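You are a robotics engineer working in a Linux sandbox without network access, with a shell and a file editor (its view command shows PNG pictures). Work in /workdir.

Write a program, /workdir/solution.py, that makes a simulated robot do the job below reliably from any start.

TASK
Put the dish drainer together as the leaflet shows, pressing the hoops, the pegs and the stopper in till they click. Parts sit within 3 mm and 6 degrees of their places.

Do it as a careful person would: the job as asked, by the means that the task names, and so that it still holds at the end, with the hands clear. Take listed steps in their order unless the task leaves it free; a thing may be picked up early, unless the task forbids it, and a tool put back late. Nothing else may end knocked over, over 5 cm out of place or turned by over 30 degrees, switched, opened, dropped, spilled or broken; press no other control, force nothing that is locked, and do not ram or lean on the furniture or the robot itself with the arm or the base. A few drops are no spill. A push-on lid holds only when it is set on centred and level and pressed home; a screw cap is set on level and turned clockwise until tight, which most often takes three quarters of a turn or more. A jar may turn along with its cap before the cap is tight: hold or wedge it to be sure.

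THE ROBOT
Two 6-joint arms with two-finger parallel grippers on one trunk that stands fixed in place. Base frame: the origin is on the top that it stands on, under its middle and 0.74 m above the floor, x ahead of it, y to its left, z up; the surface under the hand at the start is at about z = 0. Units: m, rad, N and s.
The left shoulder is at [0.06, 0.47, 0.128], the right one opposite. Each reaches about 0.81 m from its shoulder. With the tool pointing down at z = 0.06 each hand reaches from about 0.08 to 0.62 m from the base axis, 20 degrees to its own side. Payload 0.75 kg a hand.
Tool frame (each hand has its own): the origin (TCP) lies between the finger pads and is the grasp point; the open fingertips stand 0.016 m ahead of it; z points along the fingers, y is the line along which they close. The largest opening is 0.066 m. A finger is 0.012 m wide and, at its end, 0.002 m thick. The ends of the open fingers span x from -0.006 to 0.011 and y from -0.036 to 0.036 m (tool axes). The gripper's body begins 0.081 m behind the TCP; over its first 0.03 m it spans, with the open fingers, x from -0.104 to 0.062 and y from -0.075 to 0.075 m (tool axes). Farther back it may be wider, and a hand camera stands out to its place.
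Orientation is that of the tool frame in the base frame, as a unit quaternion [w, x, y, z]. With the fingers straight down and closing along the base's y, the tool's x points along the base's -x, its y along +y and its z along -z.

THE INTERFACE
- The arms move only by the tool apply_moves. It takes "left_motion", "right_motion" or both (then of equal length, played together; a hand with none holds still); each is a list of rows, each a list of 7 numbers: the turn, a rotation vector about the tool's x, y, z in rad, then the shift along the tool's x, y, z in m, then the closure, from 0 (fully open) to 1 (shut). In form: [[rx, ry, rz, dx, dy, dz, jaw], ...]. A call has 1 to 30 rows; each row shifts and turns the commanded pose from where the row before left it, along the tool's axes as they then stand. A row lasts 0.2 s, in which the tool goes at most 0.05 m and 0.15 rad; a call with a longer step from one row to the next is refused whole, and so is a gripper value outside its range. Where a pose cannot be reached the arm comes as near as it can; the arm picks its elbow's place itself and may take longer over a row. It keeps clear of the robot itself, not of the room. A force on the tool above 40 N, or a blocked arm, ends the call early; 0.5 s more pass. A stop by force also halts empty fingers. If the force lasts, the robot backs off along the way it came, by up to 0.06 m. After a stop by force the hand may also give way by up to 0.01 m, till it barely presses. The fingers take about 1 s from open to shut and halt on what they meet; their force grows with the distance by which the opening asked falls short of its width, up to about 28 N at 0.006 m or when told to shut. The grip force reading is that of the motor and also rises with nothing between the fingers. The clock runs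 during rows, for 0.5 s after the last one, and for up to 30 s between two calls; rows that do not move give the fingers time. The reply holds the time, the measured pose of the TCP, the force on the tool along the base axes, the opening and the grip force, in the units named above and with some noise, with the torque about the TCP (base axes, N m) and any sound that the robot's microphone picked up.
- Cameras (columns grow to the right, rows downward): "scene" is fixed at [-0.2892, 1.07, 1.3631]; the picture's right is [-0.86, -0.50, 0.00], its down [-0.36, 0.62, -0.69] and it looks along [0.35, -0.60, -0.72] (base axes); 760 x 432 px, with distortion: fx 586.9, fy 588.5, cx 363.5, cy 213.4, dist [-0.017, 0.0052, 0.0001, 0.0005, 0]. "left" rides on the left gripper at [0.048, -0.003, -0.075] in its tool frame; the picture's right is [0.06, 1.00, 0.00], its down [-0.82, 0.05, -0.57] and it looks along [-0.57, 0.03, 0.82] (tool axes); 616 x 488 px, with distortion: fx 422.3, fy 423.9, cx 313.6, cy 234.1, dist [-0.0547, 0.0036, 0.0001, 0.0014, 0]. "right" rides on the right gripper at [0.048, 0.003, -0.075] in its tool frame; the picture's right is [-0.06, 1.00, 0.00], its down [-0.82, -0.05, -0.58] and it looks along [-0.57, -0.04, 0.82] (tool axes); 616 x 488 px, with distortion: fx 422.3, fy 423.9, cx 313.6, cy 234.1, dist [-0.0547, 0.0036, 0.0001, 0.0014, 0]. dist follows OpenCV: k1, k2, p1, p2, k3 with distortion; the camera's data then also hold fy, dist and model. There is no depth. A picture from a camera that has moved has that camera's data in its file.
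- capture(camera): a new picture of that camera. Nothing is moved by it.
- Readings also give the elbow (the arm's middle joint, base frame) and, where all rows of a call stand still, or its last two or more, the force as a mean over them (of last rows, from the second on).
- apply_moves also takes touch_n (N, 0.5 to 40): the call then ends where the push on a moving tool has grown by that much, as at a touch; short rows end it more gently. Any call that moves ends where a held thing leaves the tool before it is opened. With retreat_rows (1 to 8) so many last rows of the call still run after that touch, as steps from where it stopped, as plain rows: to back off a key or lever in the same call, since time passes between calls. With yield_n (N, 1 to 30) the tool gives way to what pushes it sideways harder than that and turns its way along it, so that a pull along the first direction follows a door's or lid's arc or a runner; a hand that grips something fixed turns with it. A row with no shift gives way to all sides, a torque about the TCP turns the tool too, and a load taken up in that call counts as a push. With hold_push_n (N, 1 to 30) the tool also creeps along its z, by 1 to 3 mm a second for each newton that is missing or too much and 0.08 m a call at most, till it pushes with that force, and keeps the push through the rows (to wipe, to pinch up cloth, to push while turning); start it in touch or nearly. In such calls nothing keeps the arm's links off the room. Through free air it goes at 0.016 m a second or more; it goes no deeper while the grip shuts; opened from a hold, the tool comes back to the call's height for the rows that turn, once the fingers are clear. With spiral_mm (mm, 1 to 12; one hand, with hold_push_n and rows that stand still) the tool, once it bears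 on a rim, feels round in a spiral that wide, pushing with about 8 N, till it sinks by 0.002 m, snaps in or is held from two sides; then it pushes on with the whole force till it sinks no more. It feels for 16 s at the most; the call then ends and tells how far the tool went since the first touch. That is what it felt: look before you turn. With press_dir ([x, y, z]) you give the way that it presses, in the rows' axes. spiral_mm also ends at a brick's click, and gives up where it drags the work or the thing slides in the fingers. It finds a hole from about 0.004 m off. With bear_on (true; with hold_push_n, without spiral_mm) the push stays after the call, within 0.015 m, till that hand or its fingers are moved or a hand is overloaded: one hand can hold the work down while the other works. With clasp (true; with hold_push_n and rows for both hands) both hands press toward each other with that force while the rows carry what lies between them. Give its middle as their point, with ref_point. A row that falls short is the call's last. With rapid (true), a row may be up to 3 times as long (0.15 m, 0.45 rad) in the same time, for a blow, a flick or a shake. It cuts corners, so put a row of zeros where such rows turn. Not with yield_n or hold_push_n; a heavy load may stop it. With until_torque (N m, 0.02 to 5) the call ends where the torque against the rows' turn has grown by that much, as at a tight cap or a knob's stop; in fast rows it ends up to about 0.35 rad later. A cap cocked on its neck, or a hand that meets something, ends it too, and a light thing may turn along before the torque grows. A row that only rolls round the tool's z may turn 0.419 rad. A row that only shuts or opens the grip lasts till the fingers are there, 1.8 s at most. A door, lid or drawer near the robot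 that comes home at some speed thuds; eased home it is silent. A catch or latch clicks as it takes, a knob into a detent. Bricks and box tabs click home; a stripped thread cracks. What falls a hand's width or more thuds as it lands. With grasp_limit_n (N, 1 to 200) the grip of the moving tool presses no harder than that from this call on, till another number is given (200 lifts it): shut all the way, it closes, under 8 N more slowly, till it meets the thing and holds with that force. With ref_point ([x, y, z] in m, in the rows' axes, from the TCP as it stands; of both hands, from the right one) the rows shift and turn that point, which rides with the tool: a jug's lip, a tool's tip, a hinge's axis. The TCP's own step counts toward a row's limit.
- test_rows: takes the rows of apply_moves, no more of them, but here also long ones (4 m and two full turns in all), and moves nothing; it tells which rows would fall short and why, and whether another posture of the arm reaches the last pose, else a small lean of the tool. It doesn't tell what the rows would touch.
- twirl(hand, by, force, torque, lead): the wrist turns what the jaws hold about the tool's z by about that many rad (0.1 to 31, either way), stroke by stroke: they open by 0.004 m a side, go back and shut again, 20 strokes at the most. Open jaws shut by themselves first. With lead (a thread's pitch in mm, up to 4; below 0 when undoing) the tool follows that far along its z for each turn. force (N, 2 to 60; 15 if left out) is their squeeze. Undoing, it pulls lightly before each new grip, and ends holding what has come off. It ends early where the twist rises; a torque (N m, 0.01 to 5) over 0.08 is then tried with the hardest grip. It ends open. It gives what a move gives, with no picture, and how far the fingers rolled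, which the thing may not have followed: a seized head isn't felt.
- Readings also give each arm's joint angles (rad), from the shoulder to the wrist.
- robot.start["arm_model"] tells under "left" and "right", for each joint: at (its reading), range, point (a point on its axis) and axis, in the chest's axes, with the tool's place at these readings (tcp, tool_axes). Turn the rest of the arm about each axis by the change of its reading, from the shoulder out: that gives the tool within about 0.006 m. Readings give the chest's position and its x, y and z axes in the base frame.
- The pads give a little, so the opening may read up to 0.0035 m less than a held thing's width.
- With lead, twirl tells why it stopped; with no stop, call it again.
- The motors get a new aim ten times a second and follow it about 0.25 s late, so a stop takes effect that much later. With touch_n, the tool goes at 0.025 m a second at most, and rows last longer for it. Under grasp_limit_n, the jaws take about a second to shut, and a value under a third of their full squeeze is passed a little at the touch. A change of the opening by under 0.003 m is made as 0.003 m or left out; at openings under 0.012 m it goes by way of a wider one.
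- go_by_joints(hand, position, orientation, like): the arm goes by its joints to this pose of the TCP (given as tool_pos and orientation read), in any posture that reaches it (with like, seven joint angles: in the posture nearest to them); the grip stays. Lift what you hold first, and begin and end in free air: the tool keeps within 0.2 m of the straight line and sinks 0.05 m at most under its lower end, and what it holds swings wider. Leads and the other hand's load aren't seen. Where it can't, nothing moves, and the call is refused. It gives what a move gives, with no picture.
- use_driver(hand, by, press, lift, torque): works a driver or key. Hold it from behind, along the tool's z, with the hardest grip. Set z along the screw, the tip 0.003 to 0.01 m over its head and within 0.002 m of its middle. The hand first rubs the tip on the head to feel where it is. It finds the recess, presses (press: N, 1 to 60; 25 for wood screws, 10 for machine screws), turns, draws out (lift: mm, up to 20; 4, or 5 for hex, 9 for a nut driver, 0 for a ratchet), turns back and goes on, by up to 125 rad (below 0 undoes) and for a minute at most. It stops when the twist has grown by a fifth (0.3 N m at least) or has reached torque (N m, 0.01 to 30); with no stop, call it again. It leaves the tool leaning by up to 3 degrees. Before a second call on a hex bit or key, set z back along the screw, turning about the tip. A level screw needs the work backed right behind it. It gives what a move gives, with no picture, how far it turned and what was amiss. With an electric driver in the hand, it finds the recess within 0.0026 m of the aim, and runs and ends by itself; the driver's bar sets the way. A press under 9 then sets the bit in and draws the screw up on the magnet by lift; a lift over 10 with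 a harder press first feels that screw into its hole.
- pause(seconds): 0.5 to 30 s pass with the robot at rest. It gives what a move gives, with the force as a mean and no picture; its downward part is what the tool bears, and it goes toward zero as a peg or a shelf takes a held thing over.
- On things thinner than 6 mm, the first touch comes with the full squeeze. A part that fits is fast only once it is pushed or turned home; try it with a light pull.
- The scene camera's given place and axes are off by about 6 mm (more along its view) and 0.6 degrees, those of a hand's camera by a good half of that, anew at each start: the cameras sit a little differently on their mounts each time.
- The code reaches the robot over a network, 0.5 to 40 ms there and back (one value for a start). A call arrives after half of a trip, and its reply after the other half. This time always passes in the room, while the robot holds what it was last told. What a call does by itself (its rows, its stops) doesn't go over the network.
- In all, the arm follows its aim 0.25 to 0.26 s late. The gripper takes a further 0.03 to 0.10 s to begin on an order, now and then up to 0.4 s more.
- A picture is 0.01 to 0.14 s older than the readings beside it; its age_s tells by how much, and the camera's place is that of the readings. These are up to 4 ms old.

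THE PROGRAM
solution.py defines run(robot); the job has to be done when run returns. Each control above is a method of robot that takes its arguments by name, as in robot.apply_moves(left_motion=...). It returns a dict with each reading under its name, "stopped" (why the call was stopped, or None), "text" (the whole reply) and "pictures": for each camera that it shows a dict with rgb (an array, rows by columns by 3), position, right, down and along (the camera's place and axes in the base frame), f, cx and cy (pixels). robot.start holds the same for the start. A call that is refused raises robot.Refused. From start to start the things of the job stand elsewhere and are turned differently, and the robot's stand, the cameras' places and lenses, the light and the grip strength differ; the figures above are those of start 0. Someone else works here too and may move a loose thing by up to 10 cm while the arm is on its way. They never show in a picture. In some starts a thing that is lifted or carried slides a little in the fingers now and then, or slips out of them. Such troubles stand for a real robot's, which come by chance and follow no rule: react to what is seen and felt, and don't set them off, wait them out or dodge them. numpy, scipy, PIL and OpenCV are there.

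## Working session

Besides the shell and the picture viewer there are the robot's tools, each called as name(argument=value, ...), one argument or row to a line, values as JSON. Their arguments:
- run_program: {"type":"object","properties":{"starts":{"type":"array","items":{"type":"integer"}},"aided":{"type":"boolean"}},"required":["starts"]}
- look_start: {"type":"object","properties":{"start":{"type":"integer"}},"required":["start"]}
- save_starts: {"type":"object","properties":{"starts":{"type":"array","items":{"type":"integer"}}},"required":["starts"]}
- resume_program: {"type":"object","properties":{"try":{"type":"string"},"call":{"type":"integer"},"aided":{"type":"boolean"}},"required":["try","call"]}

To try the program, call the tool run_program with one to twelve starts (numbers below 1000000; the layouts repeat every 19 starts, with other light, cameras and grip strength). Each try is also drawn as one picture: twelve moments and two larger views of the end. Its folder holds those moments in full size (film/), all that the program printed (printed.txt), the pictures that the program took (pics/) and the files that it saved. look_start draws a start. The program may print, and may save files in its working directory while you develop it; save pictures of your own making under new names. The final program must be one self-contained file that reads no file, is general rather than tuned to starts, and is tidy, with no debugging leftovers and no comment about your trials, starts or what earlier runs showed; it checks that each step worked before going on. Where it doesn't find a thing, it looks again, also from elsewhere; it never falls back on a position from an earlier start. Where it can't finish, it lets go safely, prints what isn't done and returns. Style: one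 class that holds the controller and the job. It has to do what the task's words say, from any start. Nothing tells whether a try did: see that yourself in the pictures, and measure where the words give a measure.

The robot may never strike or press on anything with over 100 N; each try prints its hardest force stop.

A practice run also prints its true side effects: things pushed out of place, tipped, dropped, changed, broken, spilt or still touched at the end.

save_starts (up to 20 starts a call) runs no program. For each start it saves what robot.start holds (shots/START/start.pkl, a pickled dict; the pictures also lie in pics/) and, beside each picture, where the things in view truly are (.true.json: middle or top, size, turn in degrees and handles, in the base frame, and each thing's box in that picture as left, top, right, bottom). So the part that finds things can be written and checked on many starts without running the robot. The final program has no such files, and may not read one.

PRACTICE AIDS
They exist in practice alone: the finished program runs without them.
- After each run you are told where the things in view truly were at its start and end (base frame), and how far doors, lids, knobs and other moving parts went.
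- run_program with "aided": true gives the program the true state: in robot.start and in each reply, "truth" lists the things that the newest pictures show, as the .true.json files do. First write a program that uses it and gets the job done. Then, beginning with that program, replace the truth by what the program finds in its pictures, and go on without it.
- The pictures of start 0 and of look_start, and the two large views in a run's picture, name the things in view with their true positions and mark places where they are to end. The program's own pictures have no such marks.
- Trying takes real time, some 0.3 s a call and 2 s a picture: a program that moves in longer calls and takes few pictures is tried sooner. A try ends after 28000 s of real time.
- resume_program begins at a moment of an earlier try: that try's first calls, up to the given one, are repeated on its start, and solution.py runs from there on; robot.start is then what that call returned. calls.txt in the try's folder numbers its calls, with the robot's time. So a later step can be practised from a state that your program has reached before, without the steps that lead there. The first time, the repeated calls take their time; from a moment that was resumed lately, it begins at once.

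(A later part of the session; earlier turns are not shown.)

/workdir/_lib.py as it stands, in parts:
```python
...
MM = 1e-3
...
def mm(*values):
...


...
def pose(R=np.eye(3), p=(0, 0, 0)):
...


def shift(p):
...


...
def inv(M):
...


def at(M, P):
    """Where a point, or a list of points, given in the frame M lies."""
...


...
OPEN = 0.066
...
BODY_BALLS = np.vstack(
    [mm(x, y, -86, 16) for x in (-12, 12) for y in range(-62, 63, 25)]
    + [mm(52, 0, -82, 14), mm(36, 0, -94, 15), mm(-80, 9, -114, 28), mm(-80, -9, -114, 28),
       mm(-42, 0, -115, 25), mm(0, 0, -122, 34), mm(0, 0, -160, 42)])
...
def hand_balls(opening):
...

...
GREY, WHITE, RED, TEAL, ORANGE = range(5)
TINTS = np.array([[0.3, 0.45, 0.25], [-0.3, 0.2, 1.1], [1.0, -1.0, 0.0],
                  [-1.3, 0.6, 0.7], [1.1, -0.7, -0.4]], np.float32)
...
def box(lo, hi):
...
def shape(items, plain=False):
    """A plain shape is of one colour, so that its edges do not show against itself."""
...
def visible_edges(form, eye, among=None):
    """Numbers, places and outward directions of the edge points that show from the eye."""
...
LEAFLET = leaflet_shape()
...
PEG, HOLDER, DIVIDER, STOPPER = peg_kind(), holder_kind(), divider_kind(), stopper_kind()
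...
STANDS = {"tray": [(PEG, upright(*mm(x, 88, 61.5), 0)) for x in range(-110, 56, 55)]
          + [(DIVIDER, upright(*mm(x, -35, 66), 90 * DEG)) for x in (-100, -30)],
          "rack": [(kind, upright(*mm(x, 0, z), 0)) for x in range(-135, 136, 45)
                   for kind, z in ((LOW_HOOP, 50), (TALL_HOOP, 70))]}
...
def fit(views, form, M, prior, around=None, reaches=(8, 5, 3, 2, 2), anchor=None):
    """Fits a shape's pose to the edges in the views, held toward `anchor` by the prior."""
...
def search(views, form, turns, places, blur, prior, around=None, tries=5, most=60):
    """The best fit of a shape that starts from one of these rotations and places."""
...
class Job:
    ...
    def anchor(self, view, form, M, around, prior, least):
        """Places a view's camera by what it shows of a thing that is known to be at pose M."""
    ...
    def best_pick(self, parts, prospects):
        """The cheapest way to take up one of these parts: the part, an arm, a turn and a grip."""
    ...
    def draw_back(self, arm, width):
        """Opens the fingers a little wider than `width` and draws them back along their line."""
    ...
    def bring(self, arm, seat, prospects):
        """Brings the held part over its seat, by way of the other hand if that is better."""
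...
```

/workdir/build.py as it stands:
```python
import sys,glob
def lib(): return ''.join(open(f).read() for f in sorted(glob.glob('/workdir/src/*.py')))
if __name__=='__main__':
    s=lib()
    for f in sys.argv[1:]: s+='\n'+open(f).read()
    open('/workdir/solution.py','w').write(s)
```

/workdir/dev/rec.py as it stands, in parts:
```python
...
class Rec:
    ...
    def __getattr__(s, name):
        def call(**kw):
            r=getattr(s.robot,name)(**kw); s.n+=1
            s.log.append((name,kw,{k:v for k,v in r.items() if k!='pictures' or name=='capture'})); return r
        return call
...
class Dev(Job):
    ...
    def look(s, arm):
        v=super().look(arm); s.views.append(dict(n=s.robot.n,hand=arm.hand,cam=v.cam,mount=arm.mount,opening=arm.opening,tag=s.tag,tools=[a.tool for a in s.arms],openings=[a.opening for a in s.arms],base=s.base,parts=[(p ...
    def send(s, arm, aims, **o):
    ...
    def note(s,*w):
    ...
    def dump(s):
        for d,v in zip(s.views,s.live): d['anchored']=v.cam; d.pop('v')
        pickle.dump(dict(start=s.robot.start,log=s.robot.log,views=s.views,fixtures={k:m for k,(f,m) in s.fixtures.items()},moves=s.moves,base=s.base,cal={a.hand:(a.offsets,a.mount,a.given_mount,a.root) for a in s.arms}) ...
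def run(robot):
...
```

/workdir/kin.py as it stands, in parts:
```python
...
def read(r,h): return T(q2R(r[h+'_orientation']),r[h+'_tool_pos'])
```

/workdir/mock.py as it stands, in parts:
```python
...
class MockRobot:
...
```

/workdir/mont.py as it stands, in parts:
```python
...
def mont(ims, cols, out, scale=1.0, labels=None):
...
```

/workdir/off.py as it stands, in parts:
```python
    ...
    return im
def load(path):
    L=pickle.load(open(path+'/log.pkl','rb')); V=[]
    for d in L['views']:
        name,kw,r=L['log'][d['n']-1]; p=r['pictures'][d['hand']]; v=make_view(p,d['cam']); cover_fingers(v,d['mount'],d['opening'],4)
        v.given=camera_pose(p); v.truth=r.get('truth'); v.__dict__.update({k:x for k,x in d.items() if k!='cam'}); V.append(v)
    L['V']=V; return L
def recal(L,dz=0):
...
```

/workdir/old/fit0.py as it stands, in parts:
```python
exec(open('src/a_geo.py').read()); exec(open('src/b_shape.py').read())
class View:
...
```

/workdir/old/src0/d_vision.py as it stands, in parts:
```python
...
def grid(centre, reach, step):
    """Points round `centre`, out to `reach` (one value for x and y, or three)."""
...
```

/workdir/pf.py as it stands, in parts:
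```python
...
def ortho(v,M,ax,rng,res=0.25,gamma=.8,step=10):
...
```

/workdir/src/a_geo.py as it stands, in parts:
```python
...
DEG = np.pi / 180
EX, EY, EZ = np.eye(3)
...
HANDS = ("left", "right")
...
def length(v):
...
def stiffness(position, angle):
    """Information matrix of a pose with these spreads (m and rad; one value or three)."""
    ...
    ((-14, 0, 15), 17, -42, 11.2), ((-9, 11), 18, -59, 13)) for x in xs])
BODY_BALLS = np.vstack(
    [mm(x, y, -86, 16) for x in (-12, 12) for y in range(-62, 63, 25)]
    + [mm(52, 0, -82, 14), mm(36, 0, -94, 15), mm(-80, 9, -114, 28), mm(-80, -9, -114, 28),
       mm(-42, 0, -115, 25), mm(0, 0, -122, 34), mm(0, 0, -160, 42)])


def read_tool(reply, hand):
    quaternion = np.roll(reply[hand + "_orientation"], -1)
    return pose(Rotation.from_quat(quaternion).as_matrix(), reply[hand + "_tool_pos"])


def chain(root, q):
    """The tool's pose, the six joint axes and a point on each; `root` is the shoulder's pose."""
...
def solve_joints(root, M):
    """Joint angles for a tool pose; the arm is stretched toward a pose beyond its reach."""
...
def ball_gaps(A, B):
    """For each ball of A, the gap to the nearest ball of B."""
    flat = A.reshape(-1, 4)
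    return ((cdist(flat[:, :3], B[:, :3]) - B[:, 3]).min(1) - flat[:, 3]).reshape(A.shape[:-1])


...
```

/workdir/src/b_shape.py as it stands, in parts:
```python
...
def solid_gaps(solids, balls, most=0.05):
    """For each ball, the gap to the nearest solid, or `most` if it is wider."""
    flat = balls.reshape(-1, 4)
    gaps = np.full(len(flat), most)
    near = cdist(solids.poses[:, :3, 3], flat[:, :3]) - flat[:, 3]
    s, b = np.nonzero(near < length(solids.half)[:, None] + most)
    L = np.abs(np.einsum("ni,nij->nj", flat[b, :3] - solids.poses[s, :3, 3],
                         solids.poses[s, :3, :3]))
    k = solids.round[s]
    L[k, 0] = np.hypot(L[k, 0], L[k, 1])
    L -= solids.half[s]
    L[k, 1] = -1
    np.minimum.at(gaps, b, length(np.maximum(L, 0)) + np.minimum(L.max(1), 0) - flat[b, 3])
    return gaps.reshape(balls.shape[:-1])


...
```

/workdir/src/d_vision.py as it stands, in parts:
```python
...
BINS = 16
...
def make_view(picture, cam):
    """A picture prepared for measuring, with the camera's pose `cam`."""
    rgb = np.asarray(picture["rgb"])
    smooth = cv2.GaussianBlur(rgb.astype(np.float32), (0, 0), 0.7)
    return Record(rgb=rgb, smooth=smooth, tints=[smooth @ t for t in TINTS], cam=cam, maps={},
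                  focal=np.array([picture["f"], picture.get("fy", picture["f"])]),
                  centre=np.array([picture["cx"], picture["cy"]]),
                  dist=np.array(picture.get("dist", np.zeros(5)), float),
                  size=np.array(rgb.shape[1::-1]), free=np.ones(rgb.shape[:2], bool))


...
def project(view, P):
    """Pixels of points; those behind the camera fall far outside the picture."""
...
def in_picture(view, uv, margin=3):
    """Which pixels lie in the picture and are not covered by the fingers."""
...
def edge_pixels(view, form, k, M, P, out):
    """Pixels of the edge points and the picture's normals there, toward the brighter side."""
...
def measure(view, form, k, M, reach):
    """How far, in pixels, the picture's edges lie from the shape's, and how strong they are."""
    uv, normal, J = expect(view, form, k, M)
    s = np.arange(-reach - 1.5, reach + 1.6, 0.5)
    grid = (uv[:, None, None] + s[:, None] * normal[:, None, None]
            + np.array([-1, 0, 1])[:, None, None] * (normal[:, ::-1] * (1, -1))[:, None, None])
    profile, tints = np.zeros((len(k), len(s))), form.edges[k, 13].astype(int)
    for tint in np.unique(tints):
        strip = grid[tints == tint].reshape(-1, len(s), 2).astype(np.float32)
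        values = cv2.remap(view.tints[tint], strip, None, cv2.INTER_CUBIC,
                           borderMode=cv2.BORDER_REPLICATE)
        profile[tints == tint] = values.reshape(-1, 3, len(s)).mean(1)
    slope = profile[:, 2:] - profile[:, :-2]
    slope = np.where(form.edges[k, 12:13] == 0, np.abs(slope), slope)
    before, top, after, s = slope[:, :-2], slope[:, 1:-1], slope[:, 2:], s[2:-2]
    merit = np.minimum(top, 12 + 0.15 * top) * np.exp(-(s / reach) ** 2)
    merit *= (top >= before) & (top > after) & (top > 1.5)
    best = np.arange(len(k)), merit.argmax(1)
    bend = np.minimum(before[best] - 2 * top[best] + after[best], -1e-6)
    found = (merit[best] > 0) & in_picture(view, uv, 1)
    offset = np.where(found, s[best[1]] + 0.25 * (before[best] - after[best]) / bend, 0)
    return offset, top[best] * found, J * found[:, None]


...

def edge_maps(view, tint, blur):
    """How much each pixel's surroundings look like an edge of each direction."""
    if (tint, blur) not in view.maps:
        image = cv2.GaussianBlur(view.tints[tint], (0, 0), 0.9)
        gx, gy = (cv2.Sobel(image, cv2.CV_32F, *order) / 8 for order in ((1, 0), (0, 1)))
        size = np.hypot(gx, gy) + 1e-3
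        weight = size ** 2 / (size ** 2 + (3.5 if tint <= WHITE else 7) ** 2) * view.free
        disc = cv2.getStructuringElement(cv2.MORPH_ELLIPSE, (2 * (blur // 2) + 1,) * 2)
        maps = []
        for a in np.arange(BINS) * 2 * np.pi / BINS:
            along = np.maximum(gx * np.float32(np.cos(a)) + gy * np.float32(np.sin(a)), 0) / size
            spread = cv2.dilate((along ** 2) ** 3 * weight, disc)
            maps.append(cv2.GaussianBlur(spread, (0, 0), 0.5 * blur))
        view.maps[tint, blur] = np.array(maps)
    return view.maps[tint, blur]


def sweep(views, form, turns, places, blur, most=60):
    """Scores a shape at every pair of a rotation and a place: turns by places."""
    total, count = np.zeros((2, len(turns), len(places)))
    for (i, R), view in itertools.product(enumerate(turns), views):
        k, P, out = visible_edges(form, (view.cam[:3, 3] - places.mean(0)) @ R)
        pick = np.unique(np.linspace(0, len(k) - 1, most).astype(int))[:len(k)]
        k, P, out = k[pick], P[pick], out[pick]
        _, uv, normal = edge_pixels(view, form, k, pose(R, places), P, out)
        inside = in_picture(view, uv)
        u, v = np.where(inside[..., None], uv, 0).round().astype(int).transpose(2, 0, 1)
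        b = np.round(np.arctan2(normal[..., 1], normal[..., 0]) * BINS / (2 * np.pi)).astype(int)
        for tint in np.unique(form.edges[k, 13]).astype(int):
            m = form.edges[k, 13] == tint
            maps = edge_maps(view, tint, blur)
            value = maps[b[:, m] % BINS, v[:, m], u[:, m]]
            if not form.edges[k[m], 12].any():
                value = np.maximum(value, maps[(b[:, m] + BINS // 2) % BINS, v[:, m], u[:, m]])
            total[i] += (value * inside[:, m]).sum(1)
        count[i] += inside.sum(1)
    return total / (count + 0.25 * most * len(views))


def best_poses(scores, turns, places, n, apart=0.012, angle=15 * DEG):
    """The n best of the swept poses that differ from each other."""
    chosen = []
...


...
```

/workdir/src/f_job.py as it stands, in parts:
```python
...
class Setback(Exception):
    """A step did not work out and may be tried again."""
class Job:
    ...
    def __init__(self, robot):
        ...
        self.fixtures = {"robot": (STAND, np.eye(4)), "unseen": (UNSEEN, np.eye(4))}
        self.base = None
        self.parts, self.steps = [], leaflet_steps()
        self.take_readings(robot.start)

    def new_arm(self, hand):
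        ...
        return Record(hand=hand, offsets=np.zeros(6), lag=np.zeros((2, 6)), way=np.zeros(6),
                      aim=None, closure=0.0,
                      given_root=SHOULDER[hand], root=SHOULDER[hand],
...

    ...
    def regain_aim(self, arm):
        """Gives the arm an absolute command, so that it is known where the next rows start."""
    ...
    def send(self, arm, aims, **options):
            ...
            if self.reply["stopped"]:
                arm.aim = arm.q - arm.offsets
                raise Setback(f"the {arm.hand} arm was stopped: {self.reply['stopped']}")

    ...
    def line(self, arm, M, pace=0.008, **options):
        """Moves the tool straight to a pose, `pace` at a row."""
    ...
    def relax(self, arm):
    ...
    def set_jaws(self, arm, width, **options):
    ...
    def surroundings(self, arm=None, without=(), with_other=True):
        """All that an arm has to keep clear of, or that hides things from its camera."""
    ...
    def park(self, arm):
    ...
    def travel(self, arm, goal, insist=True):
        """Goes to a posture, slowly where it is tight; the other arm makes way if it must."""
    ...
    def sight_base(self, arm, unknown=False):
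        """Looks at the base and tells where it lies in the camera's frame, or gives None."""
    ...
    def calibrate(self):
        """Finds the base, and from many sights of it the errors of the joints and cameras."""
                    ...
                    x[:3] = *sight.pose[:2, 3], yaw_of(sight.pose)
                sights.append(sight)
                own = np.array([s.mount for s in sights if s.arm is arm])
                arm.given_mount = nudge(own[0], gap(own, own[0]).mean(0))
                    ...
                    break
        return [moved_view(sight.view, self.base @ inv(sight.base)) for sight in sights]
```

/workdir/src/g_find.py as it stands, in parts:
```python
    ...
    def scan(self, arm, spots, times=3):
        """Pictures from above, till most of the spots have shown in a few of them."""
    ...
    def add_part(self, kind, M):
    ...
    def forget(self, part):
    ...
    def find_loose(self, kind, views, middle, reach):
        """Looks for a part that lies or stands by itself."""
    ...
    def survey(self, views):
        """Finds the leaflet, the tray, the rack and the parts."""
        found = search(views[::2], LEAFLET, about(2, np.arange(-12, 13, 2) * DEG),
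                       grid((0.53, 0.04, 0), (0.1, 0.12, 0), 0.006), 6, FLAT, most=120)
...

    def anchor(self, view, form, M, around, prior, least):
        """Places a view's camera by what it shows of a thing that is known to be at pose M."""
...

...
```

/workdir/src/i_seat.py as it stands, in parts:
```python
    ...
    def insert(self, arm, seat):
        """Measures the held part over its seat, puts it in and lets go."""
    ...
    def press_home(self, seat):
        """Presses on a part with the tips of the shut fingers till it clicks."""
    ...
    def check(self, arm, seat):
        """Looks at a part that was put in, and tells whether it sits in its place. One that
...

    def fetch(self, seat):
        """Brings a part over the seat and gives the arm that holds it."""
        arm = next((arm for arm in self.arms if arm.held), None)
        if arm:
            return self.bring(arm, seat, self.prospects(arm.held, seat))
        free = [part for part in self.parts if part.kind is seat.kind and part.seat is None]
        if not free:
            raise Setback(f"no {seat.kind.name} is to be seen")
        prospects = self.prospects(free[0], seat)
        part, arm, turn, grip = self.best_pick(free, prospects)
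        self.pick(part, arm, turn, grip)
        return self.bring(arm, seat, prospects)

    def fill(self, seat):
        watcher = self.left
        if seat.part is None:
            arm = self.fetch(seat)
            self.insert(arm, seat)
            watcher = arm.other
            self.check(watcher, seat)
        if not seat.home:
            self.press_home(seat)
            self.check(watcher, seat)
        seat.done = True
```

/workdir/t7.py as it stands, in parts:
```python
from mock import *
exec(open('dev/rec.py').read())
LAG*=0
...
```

```bash
cd /workdir && ls runs/008_start3/pics | sed -n '7,12p;$p'; ls runs/008_start3/pics | wc -l; grep -n capture runs/008_start3/calls.txt | sed -n '1,3p;$p'; python3 - <<'E'
def sub(f,a,b,cnt=1):
    s=open(f).read(); assert a in s,(f,a); open(f,'w').write(s.replace(a,b,cnt))
def cut(f,a,b,new):
    s=open(f).read(); i=s.index(a); j=s.index(b,i) if b else len(s); open(f,'w').write(s[:i]+new+s[j:])
f='src/d_vision.py'
sub(f,"rgb=rgb, smooth=smooth, tints=[smooth @ t for t in TINTS], cam=cam, maps={},","rgb=rgb, smooth=smooth, cam=cam,")
cut(f,"    profile, tints = np.zeros","    slope = profile[:, 2:]",'''    colours = cv2.remap(view.smooth, grid.reshape(-1, len(s), 2).astype(np.float32), None,
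                        cv2.INTER_CUBIC, borderMode=cv2.BORDER_REPLICATE)
    profile = np.einsum("nisc,nc->ns", colours.reshape(len(k), 3, len(s), 3),
                        TINTS[form.edges[k, 13].astype(int)]) / 3
''')
cut(f,"def edge_maps(","def best_poses(",'''def edge_maps(view, tint, blur):
    """How much each pixel's surroundings look like an edge of each direction, from 0 to 255."""
    image = cv2.GaussianBlur(view.smooth @ TINTS[tint], (0, 0), 0.9)
    gx, gy = (cv2.Sobel(image, cv2.CV_32F, *order) / 8 for order in ((1, 0), (0, 1)))
    size = np.hypot(gx, gy) + 1e-3
    weight = 255 * size ** 2 / (size ** 2 + (3.5 if tint <= WHITE else 7) ** 2) * view.free
    disc = cv2.getStructuringElement(cv2.MORPH_ELLIPSE, (2 * (blur // 2) + 1,) * 2)
    maps = []
    for a in np.arange(BINS) * 2 * np.pi / BINS:
        along = np.maximum(gx * np.float32(np.cos(a)) + gy * np.float32(np.sin(a)), 0) / size
        spread = cv2.dilate((along * along * along) ** 2 * weight, disc)
        maps.append(cv2.GaussianBlur(spread, (0, 0), 0.5 * blur).astype(np.uint8))
    return np.array(maps)


def sweep(views, form, turns, places, blur, most=60):
    """Scores a shape at every pair of a rotation and a place: turns by places."""
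    total, count = np.zeros((2, len(turns), len(places)))
    tints, layers = np.unique(form.edges[:, 13].astype(int), return_inverse=True)
    for view in views:
        maps = np.array([edge_maps(view, tint, blur) for tint in tints])
        shown = np.flatnonzero(np.all(np.abs(project(view, places) - view.size / 2) < 0.7 * view.size, 1))
        for (i, R), first in itertools.product(enumerate(turns), range(0, len(shown), 1000)):
            j = shown[first:first + 1000]
            k, P, out = visible_edges(form, (view.cam[:3, 3] - places[j].mean(0)) @ R)
            pick = np.unique(np.linspace(0, len(k) - 1, most).astype(int))[:len(k)]
            k, P, out = k[pick], P[pick], out[pick]
            _, uv, normal = edge_pixels(view, form, k, pose(R, places[j]), P, out)
            inside = in_picture(view, uv)
            u, v = np.where(inside[..., None], uv, 0).round().astype(int).transpose(2, 0, 1)
            b = np.round(np.arctan2(normal[..., 1], normal[..., 0]) * BINS / (2 * np.pi)).astype(int)
            either = b + BINS // 2 * (form.edges[k, 12] == 0)
            value = np.maximum(maps[layers[k], b % BINS, v, u], maps[layers[k], either % BINS, v, u])
            total[i, j] += (value * inside).sum(1) / 255
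            count[i, j] += inside.sum(1)
    return total / (count + 0.25 * most * len(views))


''')
f='dev/rec.py'
sub(f,"s.log.append((name,kw,{k:v for k,v in r.items() if k!='pictures' or name=='capture'})); return r",
"""d={k:v for k,v in r.items() if k not in('pictures','text')}
            if name=='capture': d['pictures']={c:{k:v for k,v in p.items() if k!='rgb'} for c,p in r['pictures'].items()}
            s.log.append((name,None,d)); return r""")
sub(f,",v=Record(cam=v.cam))); s.live.append(v); return v",",anchored=v.cam)); v.entry=s.views[-1]; return v\n    def anchor(s,view,*a):\n        r=super().anchor(view,*a); view.entry['anchored']=view.cam; return r")
sub(f,"        for d,v in zip(s.views,s.live): d['anchored']=v.cam; d.pop('v')\n","        print('maxrss MB',__import__('resource').getrusage(0).ru_maxrss//1024,'cpu',time.process_time())\n")
E
```

```text
006_left.json
006_left.png
009_left.json
009_left.png
012_left.json
012_left.png
595_left.png
200
5:5 6.5 s capture
7:7 17.3 s capture
9:9 24.2 s capture
544:544 1239.3 s capture
```

```bash
cd /workdir && python3 - <<'E'
s=open('off.py').read()
s=s.replace('''def load(path):
    L=pickle.load(open(path+'/log.pkl','rb')); V=[]
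    for d in L['views']:
        name,kw,r=L['log'][d['n']-1]; p=r['pictures'][d['hand']]; v=''','''def load(path,keep=lambda d:True):
    L=pickle.load(open(path+'/log.pkl','rb')); V=[]; F=[f for f in sorted(glob.glob(path+'/pics/*.png'),key=lambda f:int(f.split('/')[-1].split('_')[0])) if '/000_' not in f]
    for d,f in zip(L['views'],F):
        if not keep(d): continue
        name,kw,r=L['log'][d['n']-1]; p=r['pictures'][d['hand']]
        if 'rgb' not in p: p=dict(p,rgb=cv2.imread(f)[:,:,::-1].copy())
        v=''')
open('off.py','w').write(s)
E
cat > a10.py <<'E'
from pf import *
L=load('runs/008_start3',lambda d:d['tag']=='photo'); V=L['V']; print(len(V))
ims=[]
for i,v in enumerate(V):
    T=v.tools[1]; e=at(inv(T),v.cam[:3,3]); print(i,e/MM)
for i,ax in ((1,None),(3,None),(5,None)):
    v=V[i]; T=v.tools[1]; e=at(inv(T),v.cam[:3,3]); ax=(0,2) if abs(e[1])>abs(e[0]) else (1,2)
    ims.append(ortho(v,T,ax,(-130,110,-220,30),res=0.42,gamma=.45,step=20))
mont(ims,3,'v/a.png')
E
OMP_NUM_THREADS=1 python3 a10.py
```

```text
10
0 [ -45.39 -302.04  -88.52]
1 [-251.07 -180.79  -94.18]
2 [-302.37   52.17  -88.82]
3 [-178.56  248.9   -88.88]
4 [ 47.87 302.75 -88.48]
5 [251.01 179.56 -92.86]
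6 [301.29 -49.07 -88.34]
7 [-167.9   -27.17  134.45]
8 [-27.4  169.3  134.47]
9 [167.79  25.09 135.15]
```

View /workdir/v/a.png

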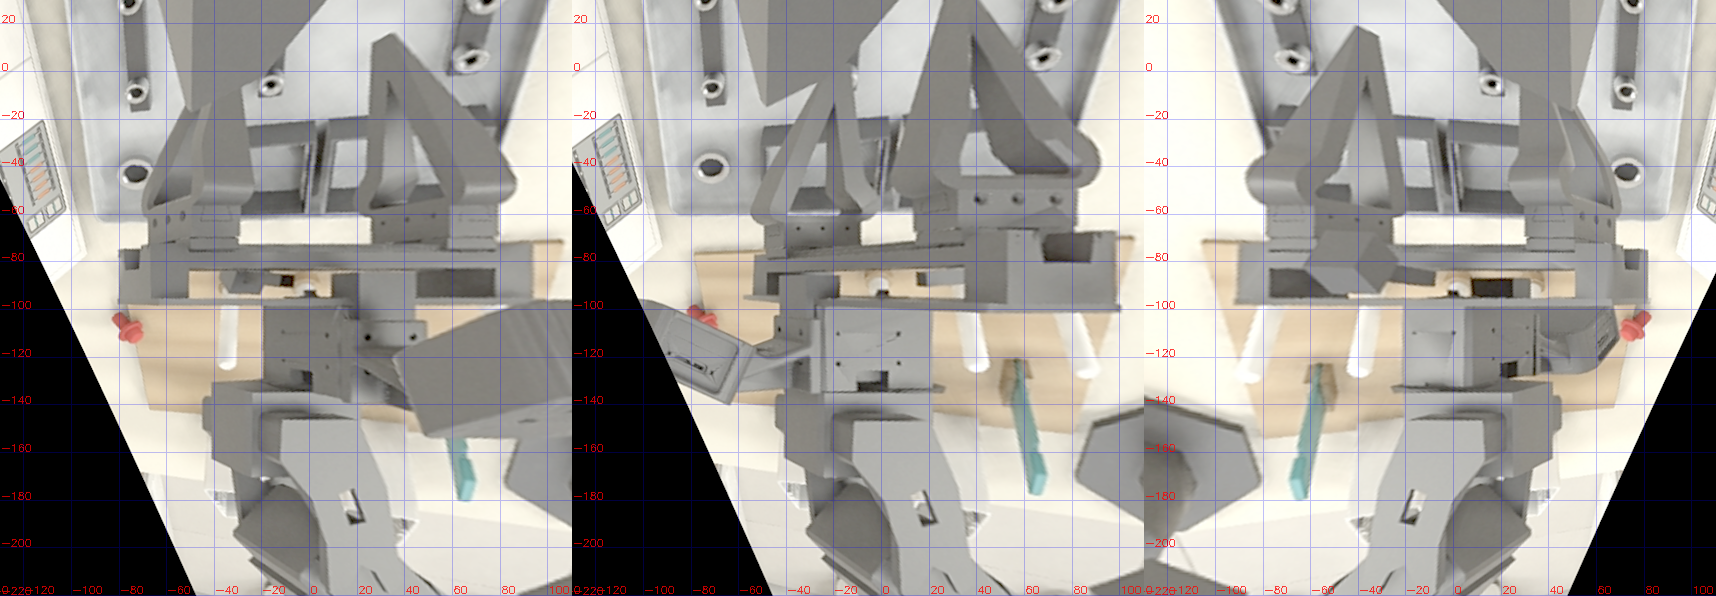

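```bash
cd /workdir && cat > a10.py <<'E'
from pf import *
L=load('runs/008_start3',lambda d:d['tag']=='photo'); V=L['V']
ims=[]; B=hand_balls(OPEN)
for i in (4,6,8):
    v=V[i]; T=v.tools[1]; e=at(inv(T),v.cam[:3,3]); ax=(0,2) if abs(e[1])>abs(e[0]) else (1,2); rng=(-130,110,-200,30)
    if i==8: ax=(0,1); T=T@shift(mm(0,0,-75)); rng=(-130,110,-115,115)
    im=ortho(v,T,ax,rng,res=0.42,gamma=.45,step=20)
    for b in B[-len(BODY_BALLS):]/MM: cv2.circle(im,(int((b[ax[0]]-rng[0])/.42),int((rng[3]-b[ax[1]])/.42)),int(b[3]/.42),(0,255,0),1)
    ims.append(im)
mont(ims,3,'v/a.png')
E
OMP_NUM_THREADS=1 python3 a10.py
```

```text
(no output)
```

View /workdir/v/a.png

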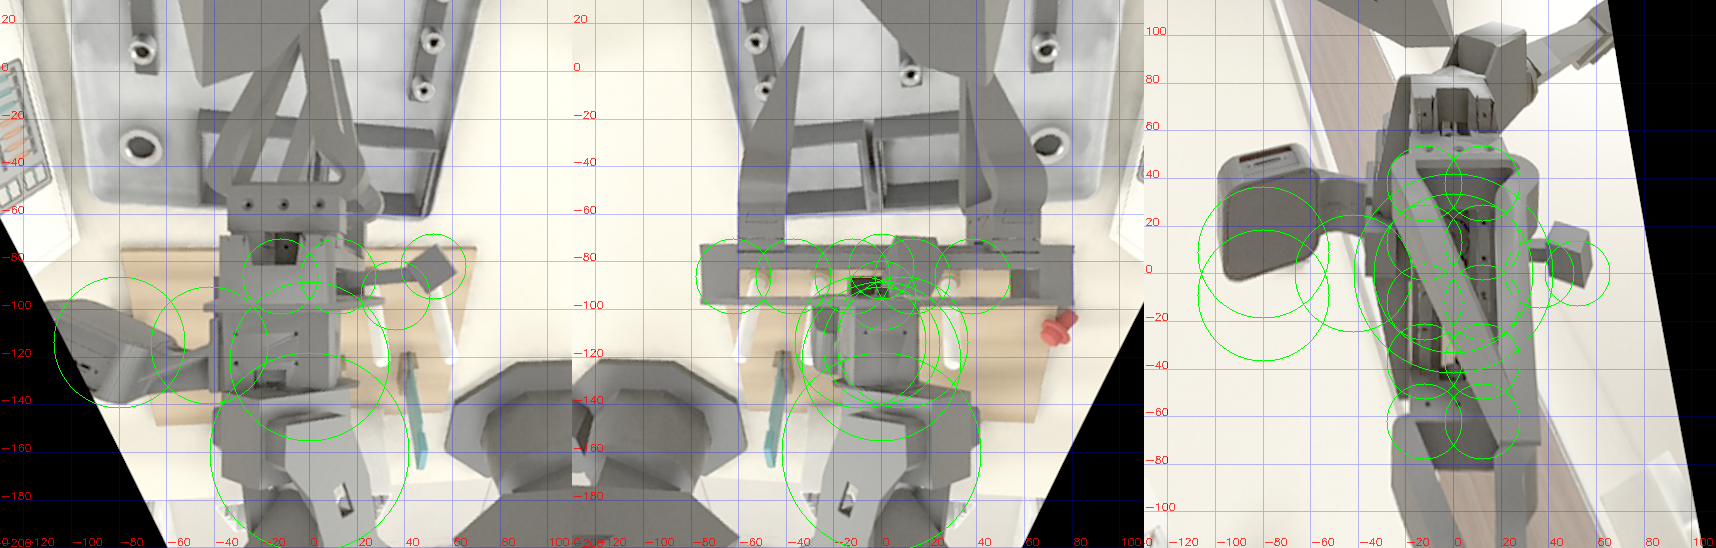

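```bash
cd /workdir && python3 - <<'E'
def sub(f,a,b,cnt=1):
    s=open(f).read(); assert a in s,(f,a); open(f,'w').write(s.replace(a,b,cnt))
def cut(f,a,b,new):
    s=open(f).read(); i=s.index(a); j=s.index(b,i) if b else len(s); open(f,'w').write(s[:i]+new+s[j:])
cut('src/a_geo.py','BODY_BALLS = ','def read_tool','''BODY_BALLS = np.vstack(
    [mm(x, y, -88, 14) for x in (-8, 8) for y in range(-63, 64, 18)]
    + [mm(x, y, z, 16) for x, z in ((-91, -110), (-71, -121)) for y in (-10, 10)]
    + [mm(52, 0, -82, 12), mm(32, 0, -88, 10), mm(-43, 0, -121, 17),
       mm(-2, 0, -117, 29), mm(0, 0, -162, 42)])


''')
f='src/i_seat.py'
cut(f,"    def fetch(self, seat):",None,'''    def fetch(self, seat):
        """Brings a part over the seat and gives the arm that holds it."""
        arm = next((arm for arm in self.arms if arm.held), None)
        if arm:
            return self.bring(arm, seat, self.prospects(arm.held, seat))
        free = [part for part in self.parts if part.kind is seat.kind and part.seat is None]
        if not free:
            self.last_seen = None
            self.seek()
            raise Setback(f"no {seat.kind.name} is to be seen")
        prospects = self.prospects(free[0], seat)
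        part, arm, turn, grip = self.best_pick(free, prospects)
        self.pick(part, arm, turn, grip)
        return self.bring(arm, seat, prospects)

    def fill(self, seat):
        watcher = self.left
        if seat.part is None:
            arm = self.fetch(seat)
            self.insert(arm, seat)
            watcher = arm.other
            self.check(watcher, seat)
        if not seat.home:
            self.press_home(seat)
            self.check(watcher, seat)
        seat.done = True

    def recover(self):
        """Gets the arms and what is known of the table in order after a setback."""
        for arm in self.arms:
            if arm.stopped:
                self.relax(arm)
            if arm.held and arm.opening < max(arm.held.width - 6 * MM, 0.3 * MM):
                self.note("lost", arm.held.kind.name, arm.held.pose[:3, 3])
                self.forget(arm.held)
                self.draw_back(arm, arm.held.width)
            elif arm.stopped:
                self.line(arm, shift(0.03 * EZ) @ arm.tool, 0.005)
            if arm.stopped:
                self.regain_aim(arm)
                arm.stopped = False
        if self.last_seen is not None:
            self.seek()

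    def run(self):
        for arm in self.arms:
            self.regain_aim(arm)
        self.survey(self.calibrate())
        for seat in itertools.chain(*self.steps):
            self.now = seat
            self.note("=====", seat.kind.name)
            if seat.host and not seat.host.done:
                continue
            for attempt in range(5):
                try:
                    if attempt:
                        self.recover()
                    self.fill(seat)
                    break
                except Setback as setback:
                    print("SETBACK", setback)
                    if "no hand can" in str(setback) or "to be seen" in str(setback) and attempt:
                        break
            if any(arm.held for arm in self.arms):
                break
        for arm in self.arms:
            self.park(arm)
        print("NOT DONE", [seat.kind.name for seat in itertools.chain(*self.steps) if not seat.done])

''')
f='src/f_job.py'
sub(f,"                arm.aim = arm.q - arm.offsets\n","                arm.aim, arm.stopped = arm.q - arm.offsets, True\n")
sub(f,"aim=None, closure=0.0,","aim=None, closure=0.0, stopped=False,")
sub(f,"        self.base = None\n","        self.base = self.last_seen = None\n")
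f='src/g_find.py'
sub(f,"    def anchor(self,",'''    def missing(self):
        kinds = [seat.kind for seat in itertools.chain(*self.steps)]
        for part in self.parts:
            kinds.pop([kind is part.kind for kind in kinds].index(True))
        return kinds

    def seek(self):
        middle = np.r_[self.last_seen[:2], 0] if self.last_seen is not None else np.array([0.37, -0.32, 0])
        self.last_seen = None
        arm = self.left if middle[1] > 0 else self.right
        self.park(arm.other)
        self.set_jaws(arm, OPEN)
        self.tag = "seek"
        views = self.scan(arm, grid(middle + mm(0, 0, 30), 0.14, 0.02), 4)
        self.tag = ""
        for kind in self.missing():
            if kind is HOLDER or kind is STOPPER:
                self.find_loose(kind, views, middle, (0.16, 0.16))
        for name in STANDS:
            for kind, stand in STANDS[name] if name in self.fixtures else ():
                M = self.fixtures[name][1] @ stand
                if any(kind is other for other in self.missing()) and all(
                        length(part.pose[:2, 3] - M[:2, 3]) > 0.015 for part in self.parts):
                    found = fit(views, kind.form, M, stiffness(2 * MM, 2 * DEG), self.surroundings(), (4, 3, 2, 2))
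                    if found.share > 0.66 and found.hits > 25:
                        self.add_part(kind, found.pose)

    def anchor(self,''')
E
cat > dev/e6.py <<'E'
DROP_LAYOUTS=[]
def layout(job):
    b=[t for t in job.robot.start['truth'] if 'base' in t['name']][0]
    return int(np.argmin(length(BASES-np.r_[b['centre'][:2],b['yaw']/1000])))
def exp(job):
    k=layout(job); print('layout',k)
    if k not in DROP_LAYOUTS: return job.run()
    for arm in job.arms: job.regain_aim(arm)
    job.survey(job.calibrate()); S=job.steps; rng=np.random.default_rng(k)
    for seat in (S[1][1],S[2][1],S[0][0],S[3][1],S[1][2],S[4][0],S[5][0],S[2][2],S[1][0],S[3][0],S[5][1],S[4][1]):
        try:
            free=[p for p in job.parts if p.kind is seat.kind]
            if not free: continue
            zero={h:np.where(np.isfinite(seat.kind.setting),0,1)+np.arccos(-seat.kind.tools[:,2,2].clip(-1,1)) for h in HANDS}
            part,arm,turn,grip=job.best_pick(free,zero); job.pick(part,arm,turn,grip)
            a=part.pose[:3,3]; b=(job.base@(seat.host.place if seat.host else np.eye(4))@seat.place)[:3,3]; t=rng.choice([0,rng.uniform(.1,1),rng.uniform(.5,1)])
            p=a+t*(b-a); p[2]=a[2]+(0.0 if t==0 else rng.uniform(.03,.08))
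            if t: job.travel(arm,solve_joints(arm.root,shift(p-a)@arm.tool))
            print('DROP',seat.kind.name,part.pose[:3,3],t); job.forget(part); arm.held=None; job.set_jaws(arm,part.width+0.012); job.line(arm,arm.tool@shift(-0.04*EZ))
            job.fixtures['cover%d'%job.robot.n]=shape(box(mm(-100,-100,0),mm(100,100,70))),shift(np.r_[p[:2],0])
            middle=np.r_[p[:2],0]; job.last_seen=None; w=job.left if middle[1]>0 else job.right; job.park(w.other); job.set_jaws(w,OPEN)
            job.tag='drop%d %s'%(job.robot.n,seat.kind.name); job.scan(w,grid(middle+mm(0,0,30),0.14,0.02),4); job.tag=''
            job.fixtures={k:v for k,v in job.fixtures.items() if 'cover' not in k}
        except Setback as e:
            print('SETBACK',e); job.last_seen=None
            try:
                job.recover()
                for arm in job.arms:
                    if arm.held: job.forget(arm.held); job.draw_back(arm,arm.held.width)
            except Setback as e: print('SETBACK',e)
E
python3 - <<'E'
import pickle
T=pickle.load(open('/workdir/truth19.pkl','rb'))
B=[[*t['centre'][:2],t['yaw']/1000] for k in range(19) for t in T[k] if 'base' in t['name']]
s=open('/workdir/dev/e6.py').read().replace('DROP_LAYOUTS=[]','DROP_LAYOUTS=[3,7,8]\nBASES=np.array(%s)'%B); open('/workdir/dev/e6.py','w').write(s)
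E
cat > t10.py <<'E'
from mock import *
import resource
exec(open('dev/rec.py').read())
class Replay:
    Refused=RuntimeError
L=load('runs/008_start3',lambda d:d['n']<70); V=L['V']; recal(L)
job=Dev(Rec(MockRobot(3))); job.base=L['base']; print('rss',resource.getrusage(0).ru_maxrss//1024)
G=[[v for v in V if v.n<=45],[v for v in V if v.n>45 and v.hand=='left'],[v for v in V if v.n>45 and v.hand=='right']]; print([len(g) for g in G])
job.scan=lambda arm,s: G[1+(arm.hand=='right')]; job.park=lambda a:0
t=time.time(); job.survey(G[0]); print('rss',resource.getrusage(0).ru_maxrss//1024,time.time()-t)
t=time.time(); job.look=lambda arm:G[0][0]; print(job.sight_base(job.left,True).pose[:3,3],time.time()-t,resource.getrusage(0).ru_maxrss//1024)
t=time.time(); p=[p for p in job.parts if p.kind is PEG][0]; job.prospects(p,job.steps[1][0]); print(time.time()-t,resource.getrusage(0).ru_maxrss//1024)
E
OMP_NUM_THREADS=1 python3 t10.py | grep -v found; python3 -c "
import resource,numpy,cv2,scipy.ndimage,scipy.optimize,scipy.sparse.csgraph,scipy.spatial;print(resource.getrusage(0).ru_maxrss//1024)"
```

```text
rss 326
[19, 5, 6]
0 5s leaflet 155 0.8959537572254336 [0.5 0.  0. ]
0 9s board rack 438 0.6790697674418604
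0 15s board tray 377 0.7167300380228137
0 20s loose holder 210 0.8267716535433071
0 24s loose holder 144 0.8372093023255814
0 26s loose stopper 145 0.9863945578231292
rss 373 25.73216700553894
91Traceback (most recent call last):
  File "/workdir/t10.py", line 11, in <module>
    t=time.time(); job.look=lambda arm:G[0][0]; print(job.sight_base(job.left,True).pose[:3,3],time.time()-t,resource.getrusage(0).ru_maxrss//1024)
                                                      ~~~~~~~~~~~~~~^^^^^^^^^^^^^^^
  File "/workdir/_lib.py", line 1224, in sight_base
    return Record(arm=arm, view=view, given=view.given, mount=view.given_mount, spot=spot,
                                                              ^^^^^^^^^^^^^^^^
AttributeError: 'types.SimpleNamespace' object has no attribute 'given_mount'
```

```bash
cd /workdir && python3 - <<'E'
def sub(f,a,b,cnt=1):
    s=open(f).read(); assert a in s,(f,a); open(f,'w').write(s.replace(a,b,cnt))
f='src/f_job.py'
sub(f,"                sights.append(sight)\n","                sight.view = None if len(sights) % 2 else sight.view\n                sights.append(sight)\n")
sub(f,"for sight in sights]\n","for sight in sights if sight.view]\n") if 0 else None
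s=open(f).read(); s=s.replace("inv(sight.base)) for sight in sights]","inv(sight.base)) for sight in sights if sight.view]"); open(f,'w').write(s)
sub('src/g_find.py','search(views[::2], LEAFLET','search(views, LEAFLET')
E
sed -i 's/^t=time.time(); job.look=.*$//' t10.py; OMP_NUM_THREADS=1 python3 t10.py | tail -2; OMP_NUM_THREADS=1 python3 t8.py 0 | grep -v check; python3 build.py dev/rec.py dev/e6.py; (while true; do free -m | sed -n 2p; sleep 60; done > mem.log 2>&1 &)
```

```text
rss 370 28.664395570755005
3.810776948928833 483
2 pick stopper right 2.5 w28 at [  7.91   0.   -15.3 ] tilt 120
12 pass left 1.88 w14 at [ 3.7   0.   18.41] tilt 30
39 fingertips right 14.999999999999995 [ 0.47 -0.07  0.04]
done stopper 45 7.767078161239624
45 pick peg right 0.28 w13 at [-1.3   0.   40.75] tilt 30
66 fingertips right 29.99999999999999 [0.47 0.01 0.12]
done peg 70 13.426093339920044
70 pick low hoop left 0.11 w12 at [ 0.  -1.5 37. ] tilt 0
92 fingertips left 0.0 [0.34 0.12 0.1 ]
96 fingertips left 0.0 [0.36 0.11 0.1 ]
100 fingertips left 0.0 [0.32 0.12 0.1 ]
done low hoop 104 16.055418252944946
104 pick holder right 0.02 w54 at [ 0.  -1.5 28. ] tilt 0
done holder 129 17.499410390853882
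129 pick divider right 0.28 w8 at [-0.15  0.   52.22] tilt 15
done divider 163 18.47121834754944
```

```bash
cd /workdir && python3 - <<'E'
def sub(f,a,b,cnt=1):
    s=open(f).read(); assert a in s,(f,a); open(f,'w').write(s.replace(a,b,cnt))
sub('src/b_shape.py','''    flat = balls.reshape(-1, 4)
    gaps = np.full(len(flat), most)
''','''    flat = balls.reshape(-1, 4)
    if len(flat) > 6000:
        halves = [solid_gaps(solids, half, most) for half in np.array_split(flat, 2)]
        return np.concatenate(halves).reshape(balls.shape[:-1])
    gaps = np.full(len(flat), most)
''')
E
OMP_NUM_THREADS=1 python3 t10.py | tail -2;python3 build.py dev/rec.py dev/e6.py
```

```text
rss 371 32.04904532432556
3.9865307807922363 448
```

```bash
cd /workdir && python3 - <<'E'
def sub(f,a,b,cnt=1):
    s=open(f).read(); assert a in s,(f,a); open(f,'w').write(s.replace(a,b,cnt))
sub('src/a_geo.py','''    flat = A.reshape(-1, 4)
    return ((cdist(flat[:, :3], B[:, :3]) - B[:, 3]).min(1) - flat[:, 3]).reshape(A.shape[:-1])
''','''    gaps = [(cdist(block[:, :3], B[:, :3]) - B[:, 3]).min(1) - block[:, 3]
            for block in np.array_split(A.reshape(-1, 4), A.size // 12000 + 1)]
    return np.concatenate(gaps).reshape(A.shape[:-1])
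''')
E
OMP_NUM_THREADS=1 python3 t10.py | tail -2;python3 build.py dev/rec.py dev/e6.py
```

```text
rss 371 29.905086040496826
3.1595633029937744 371
```

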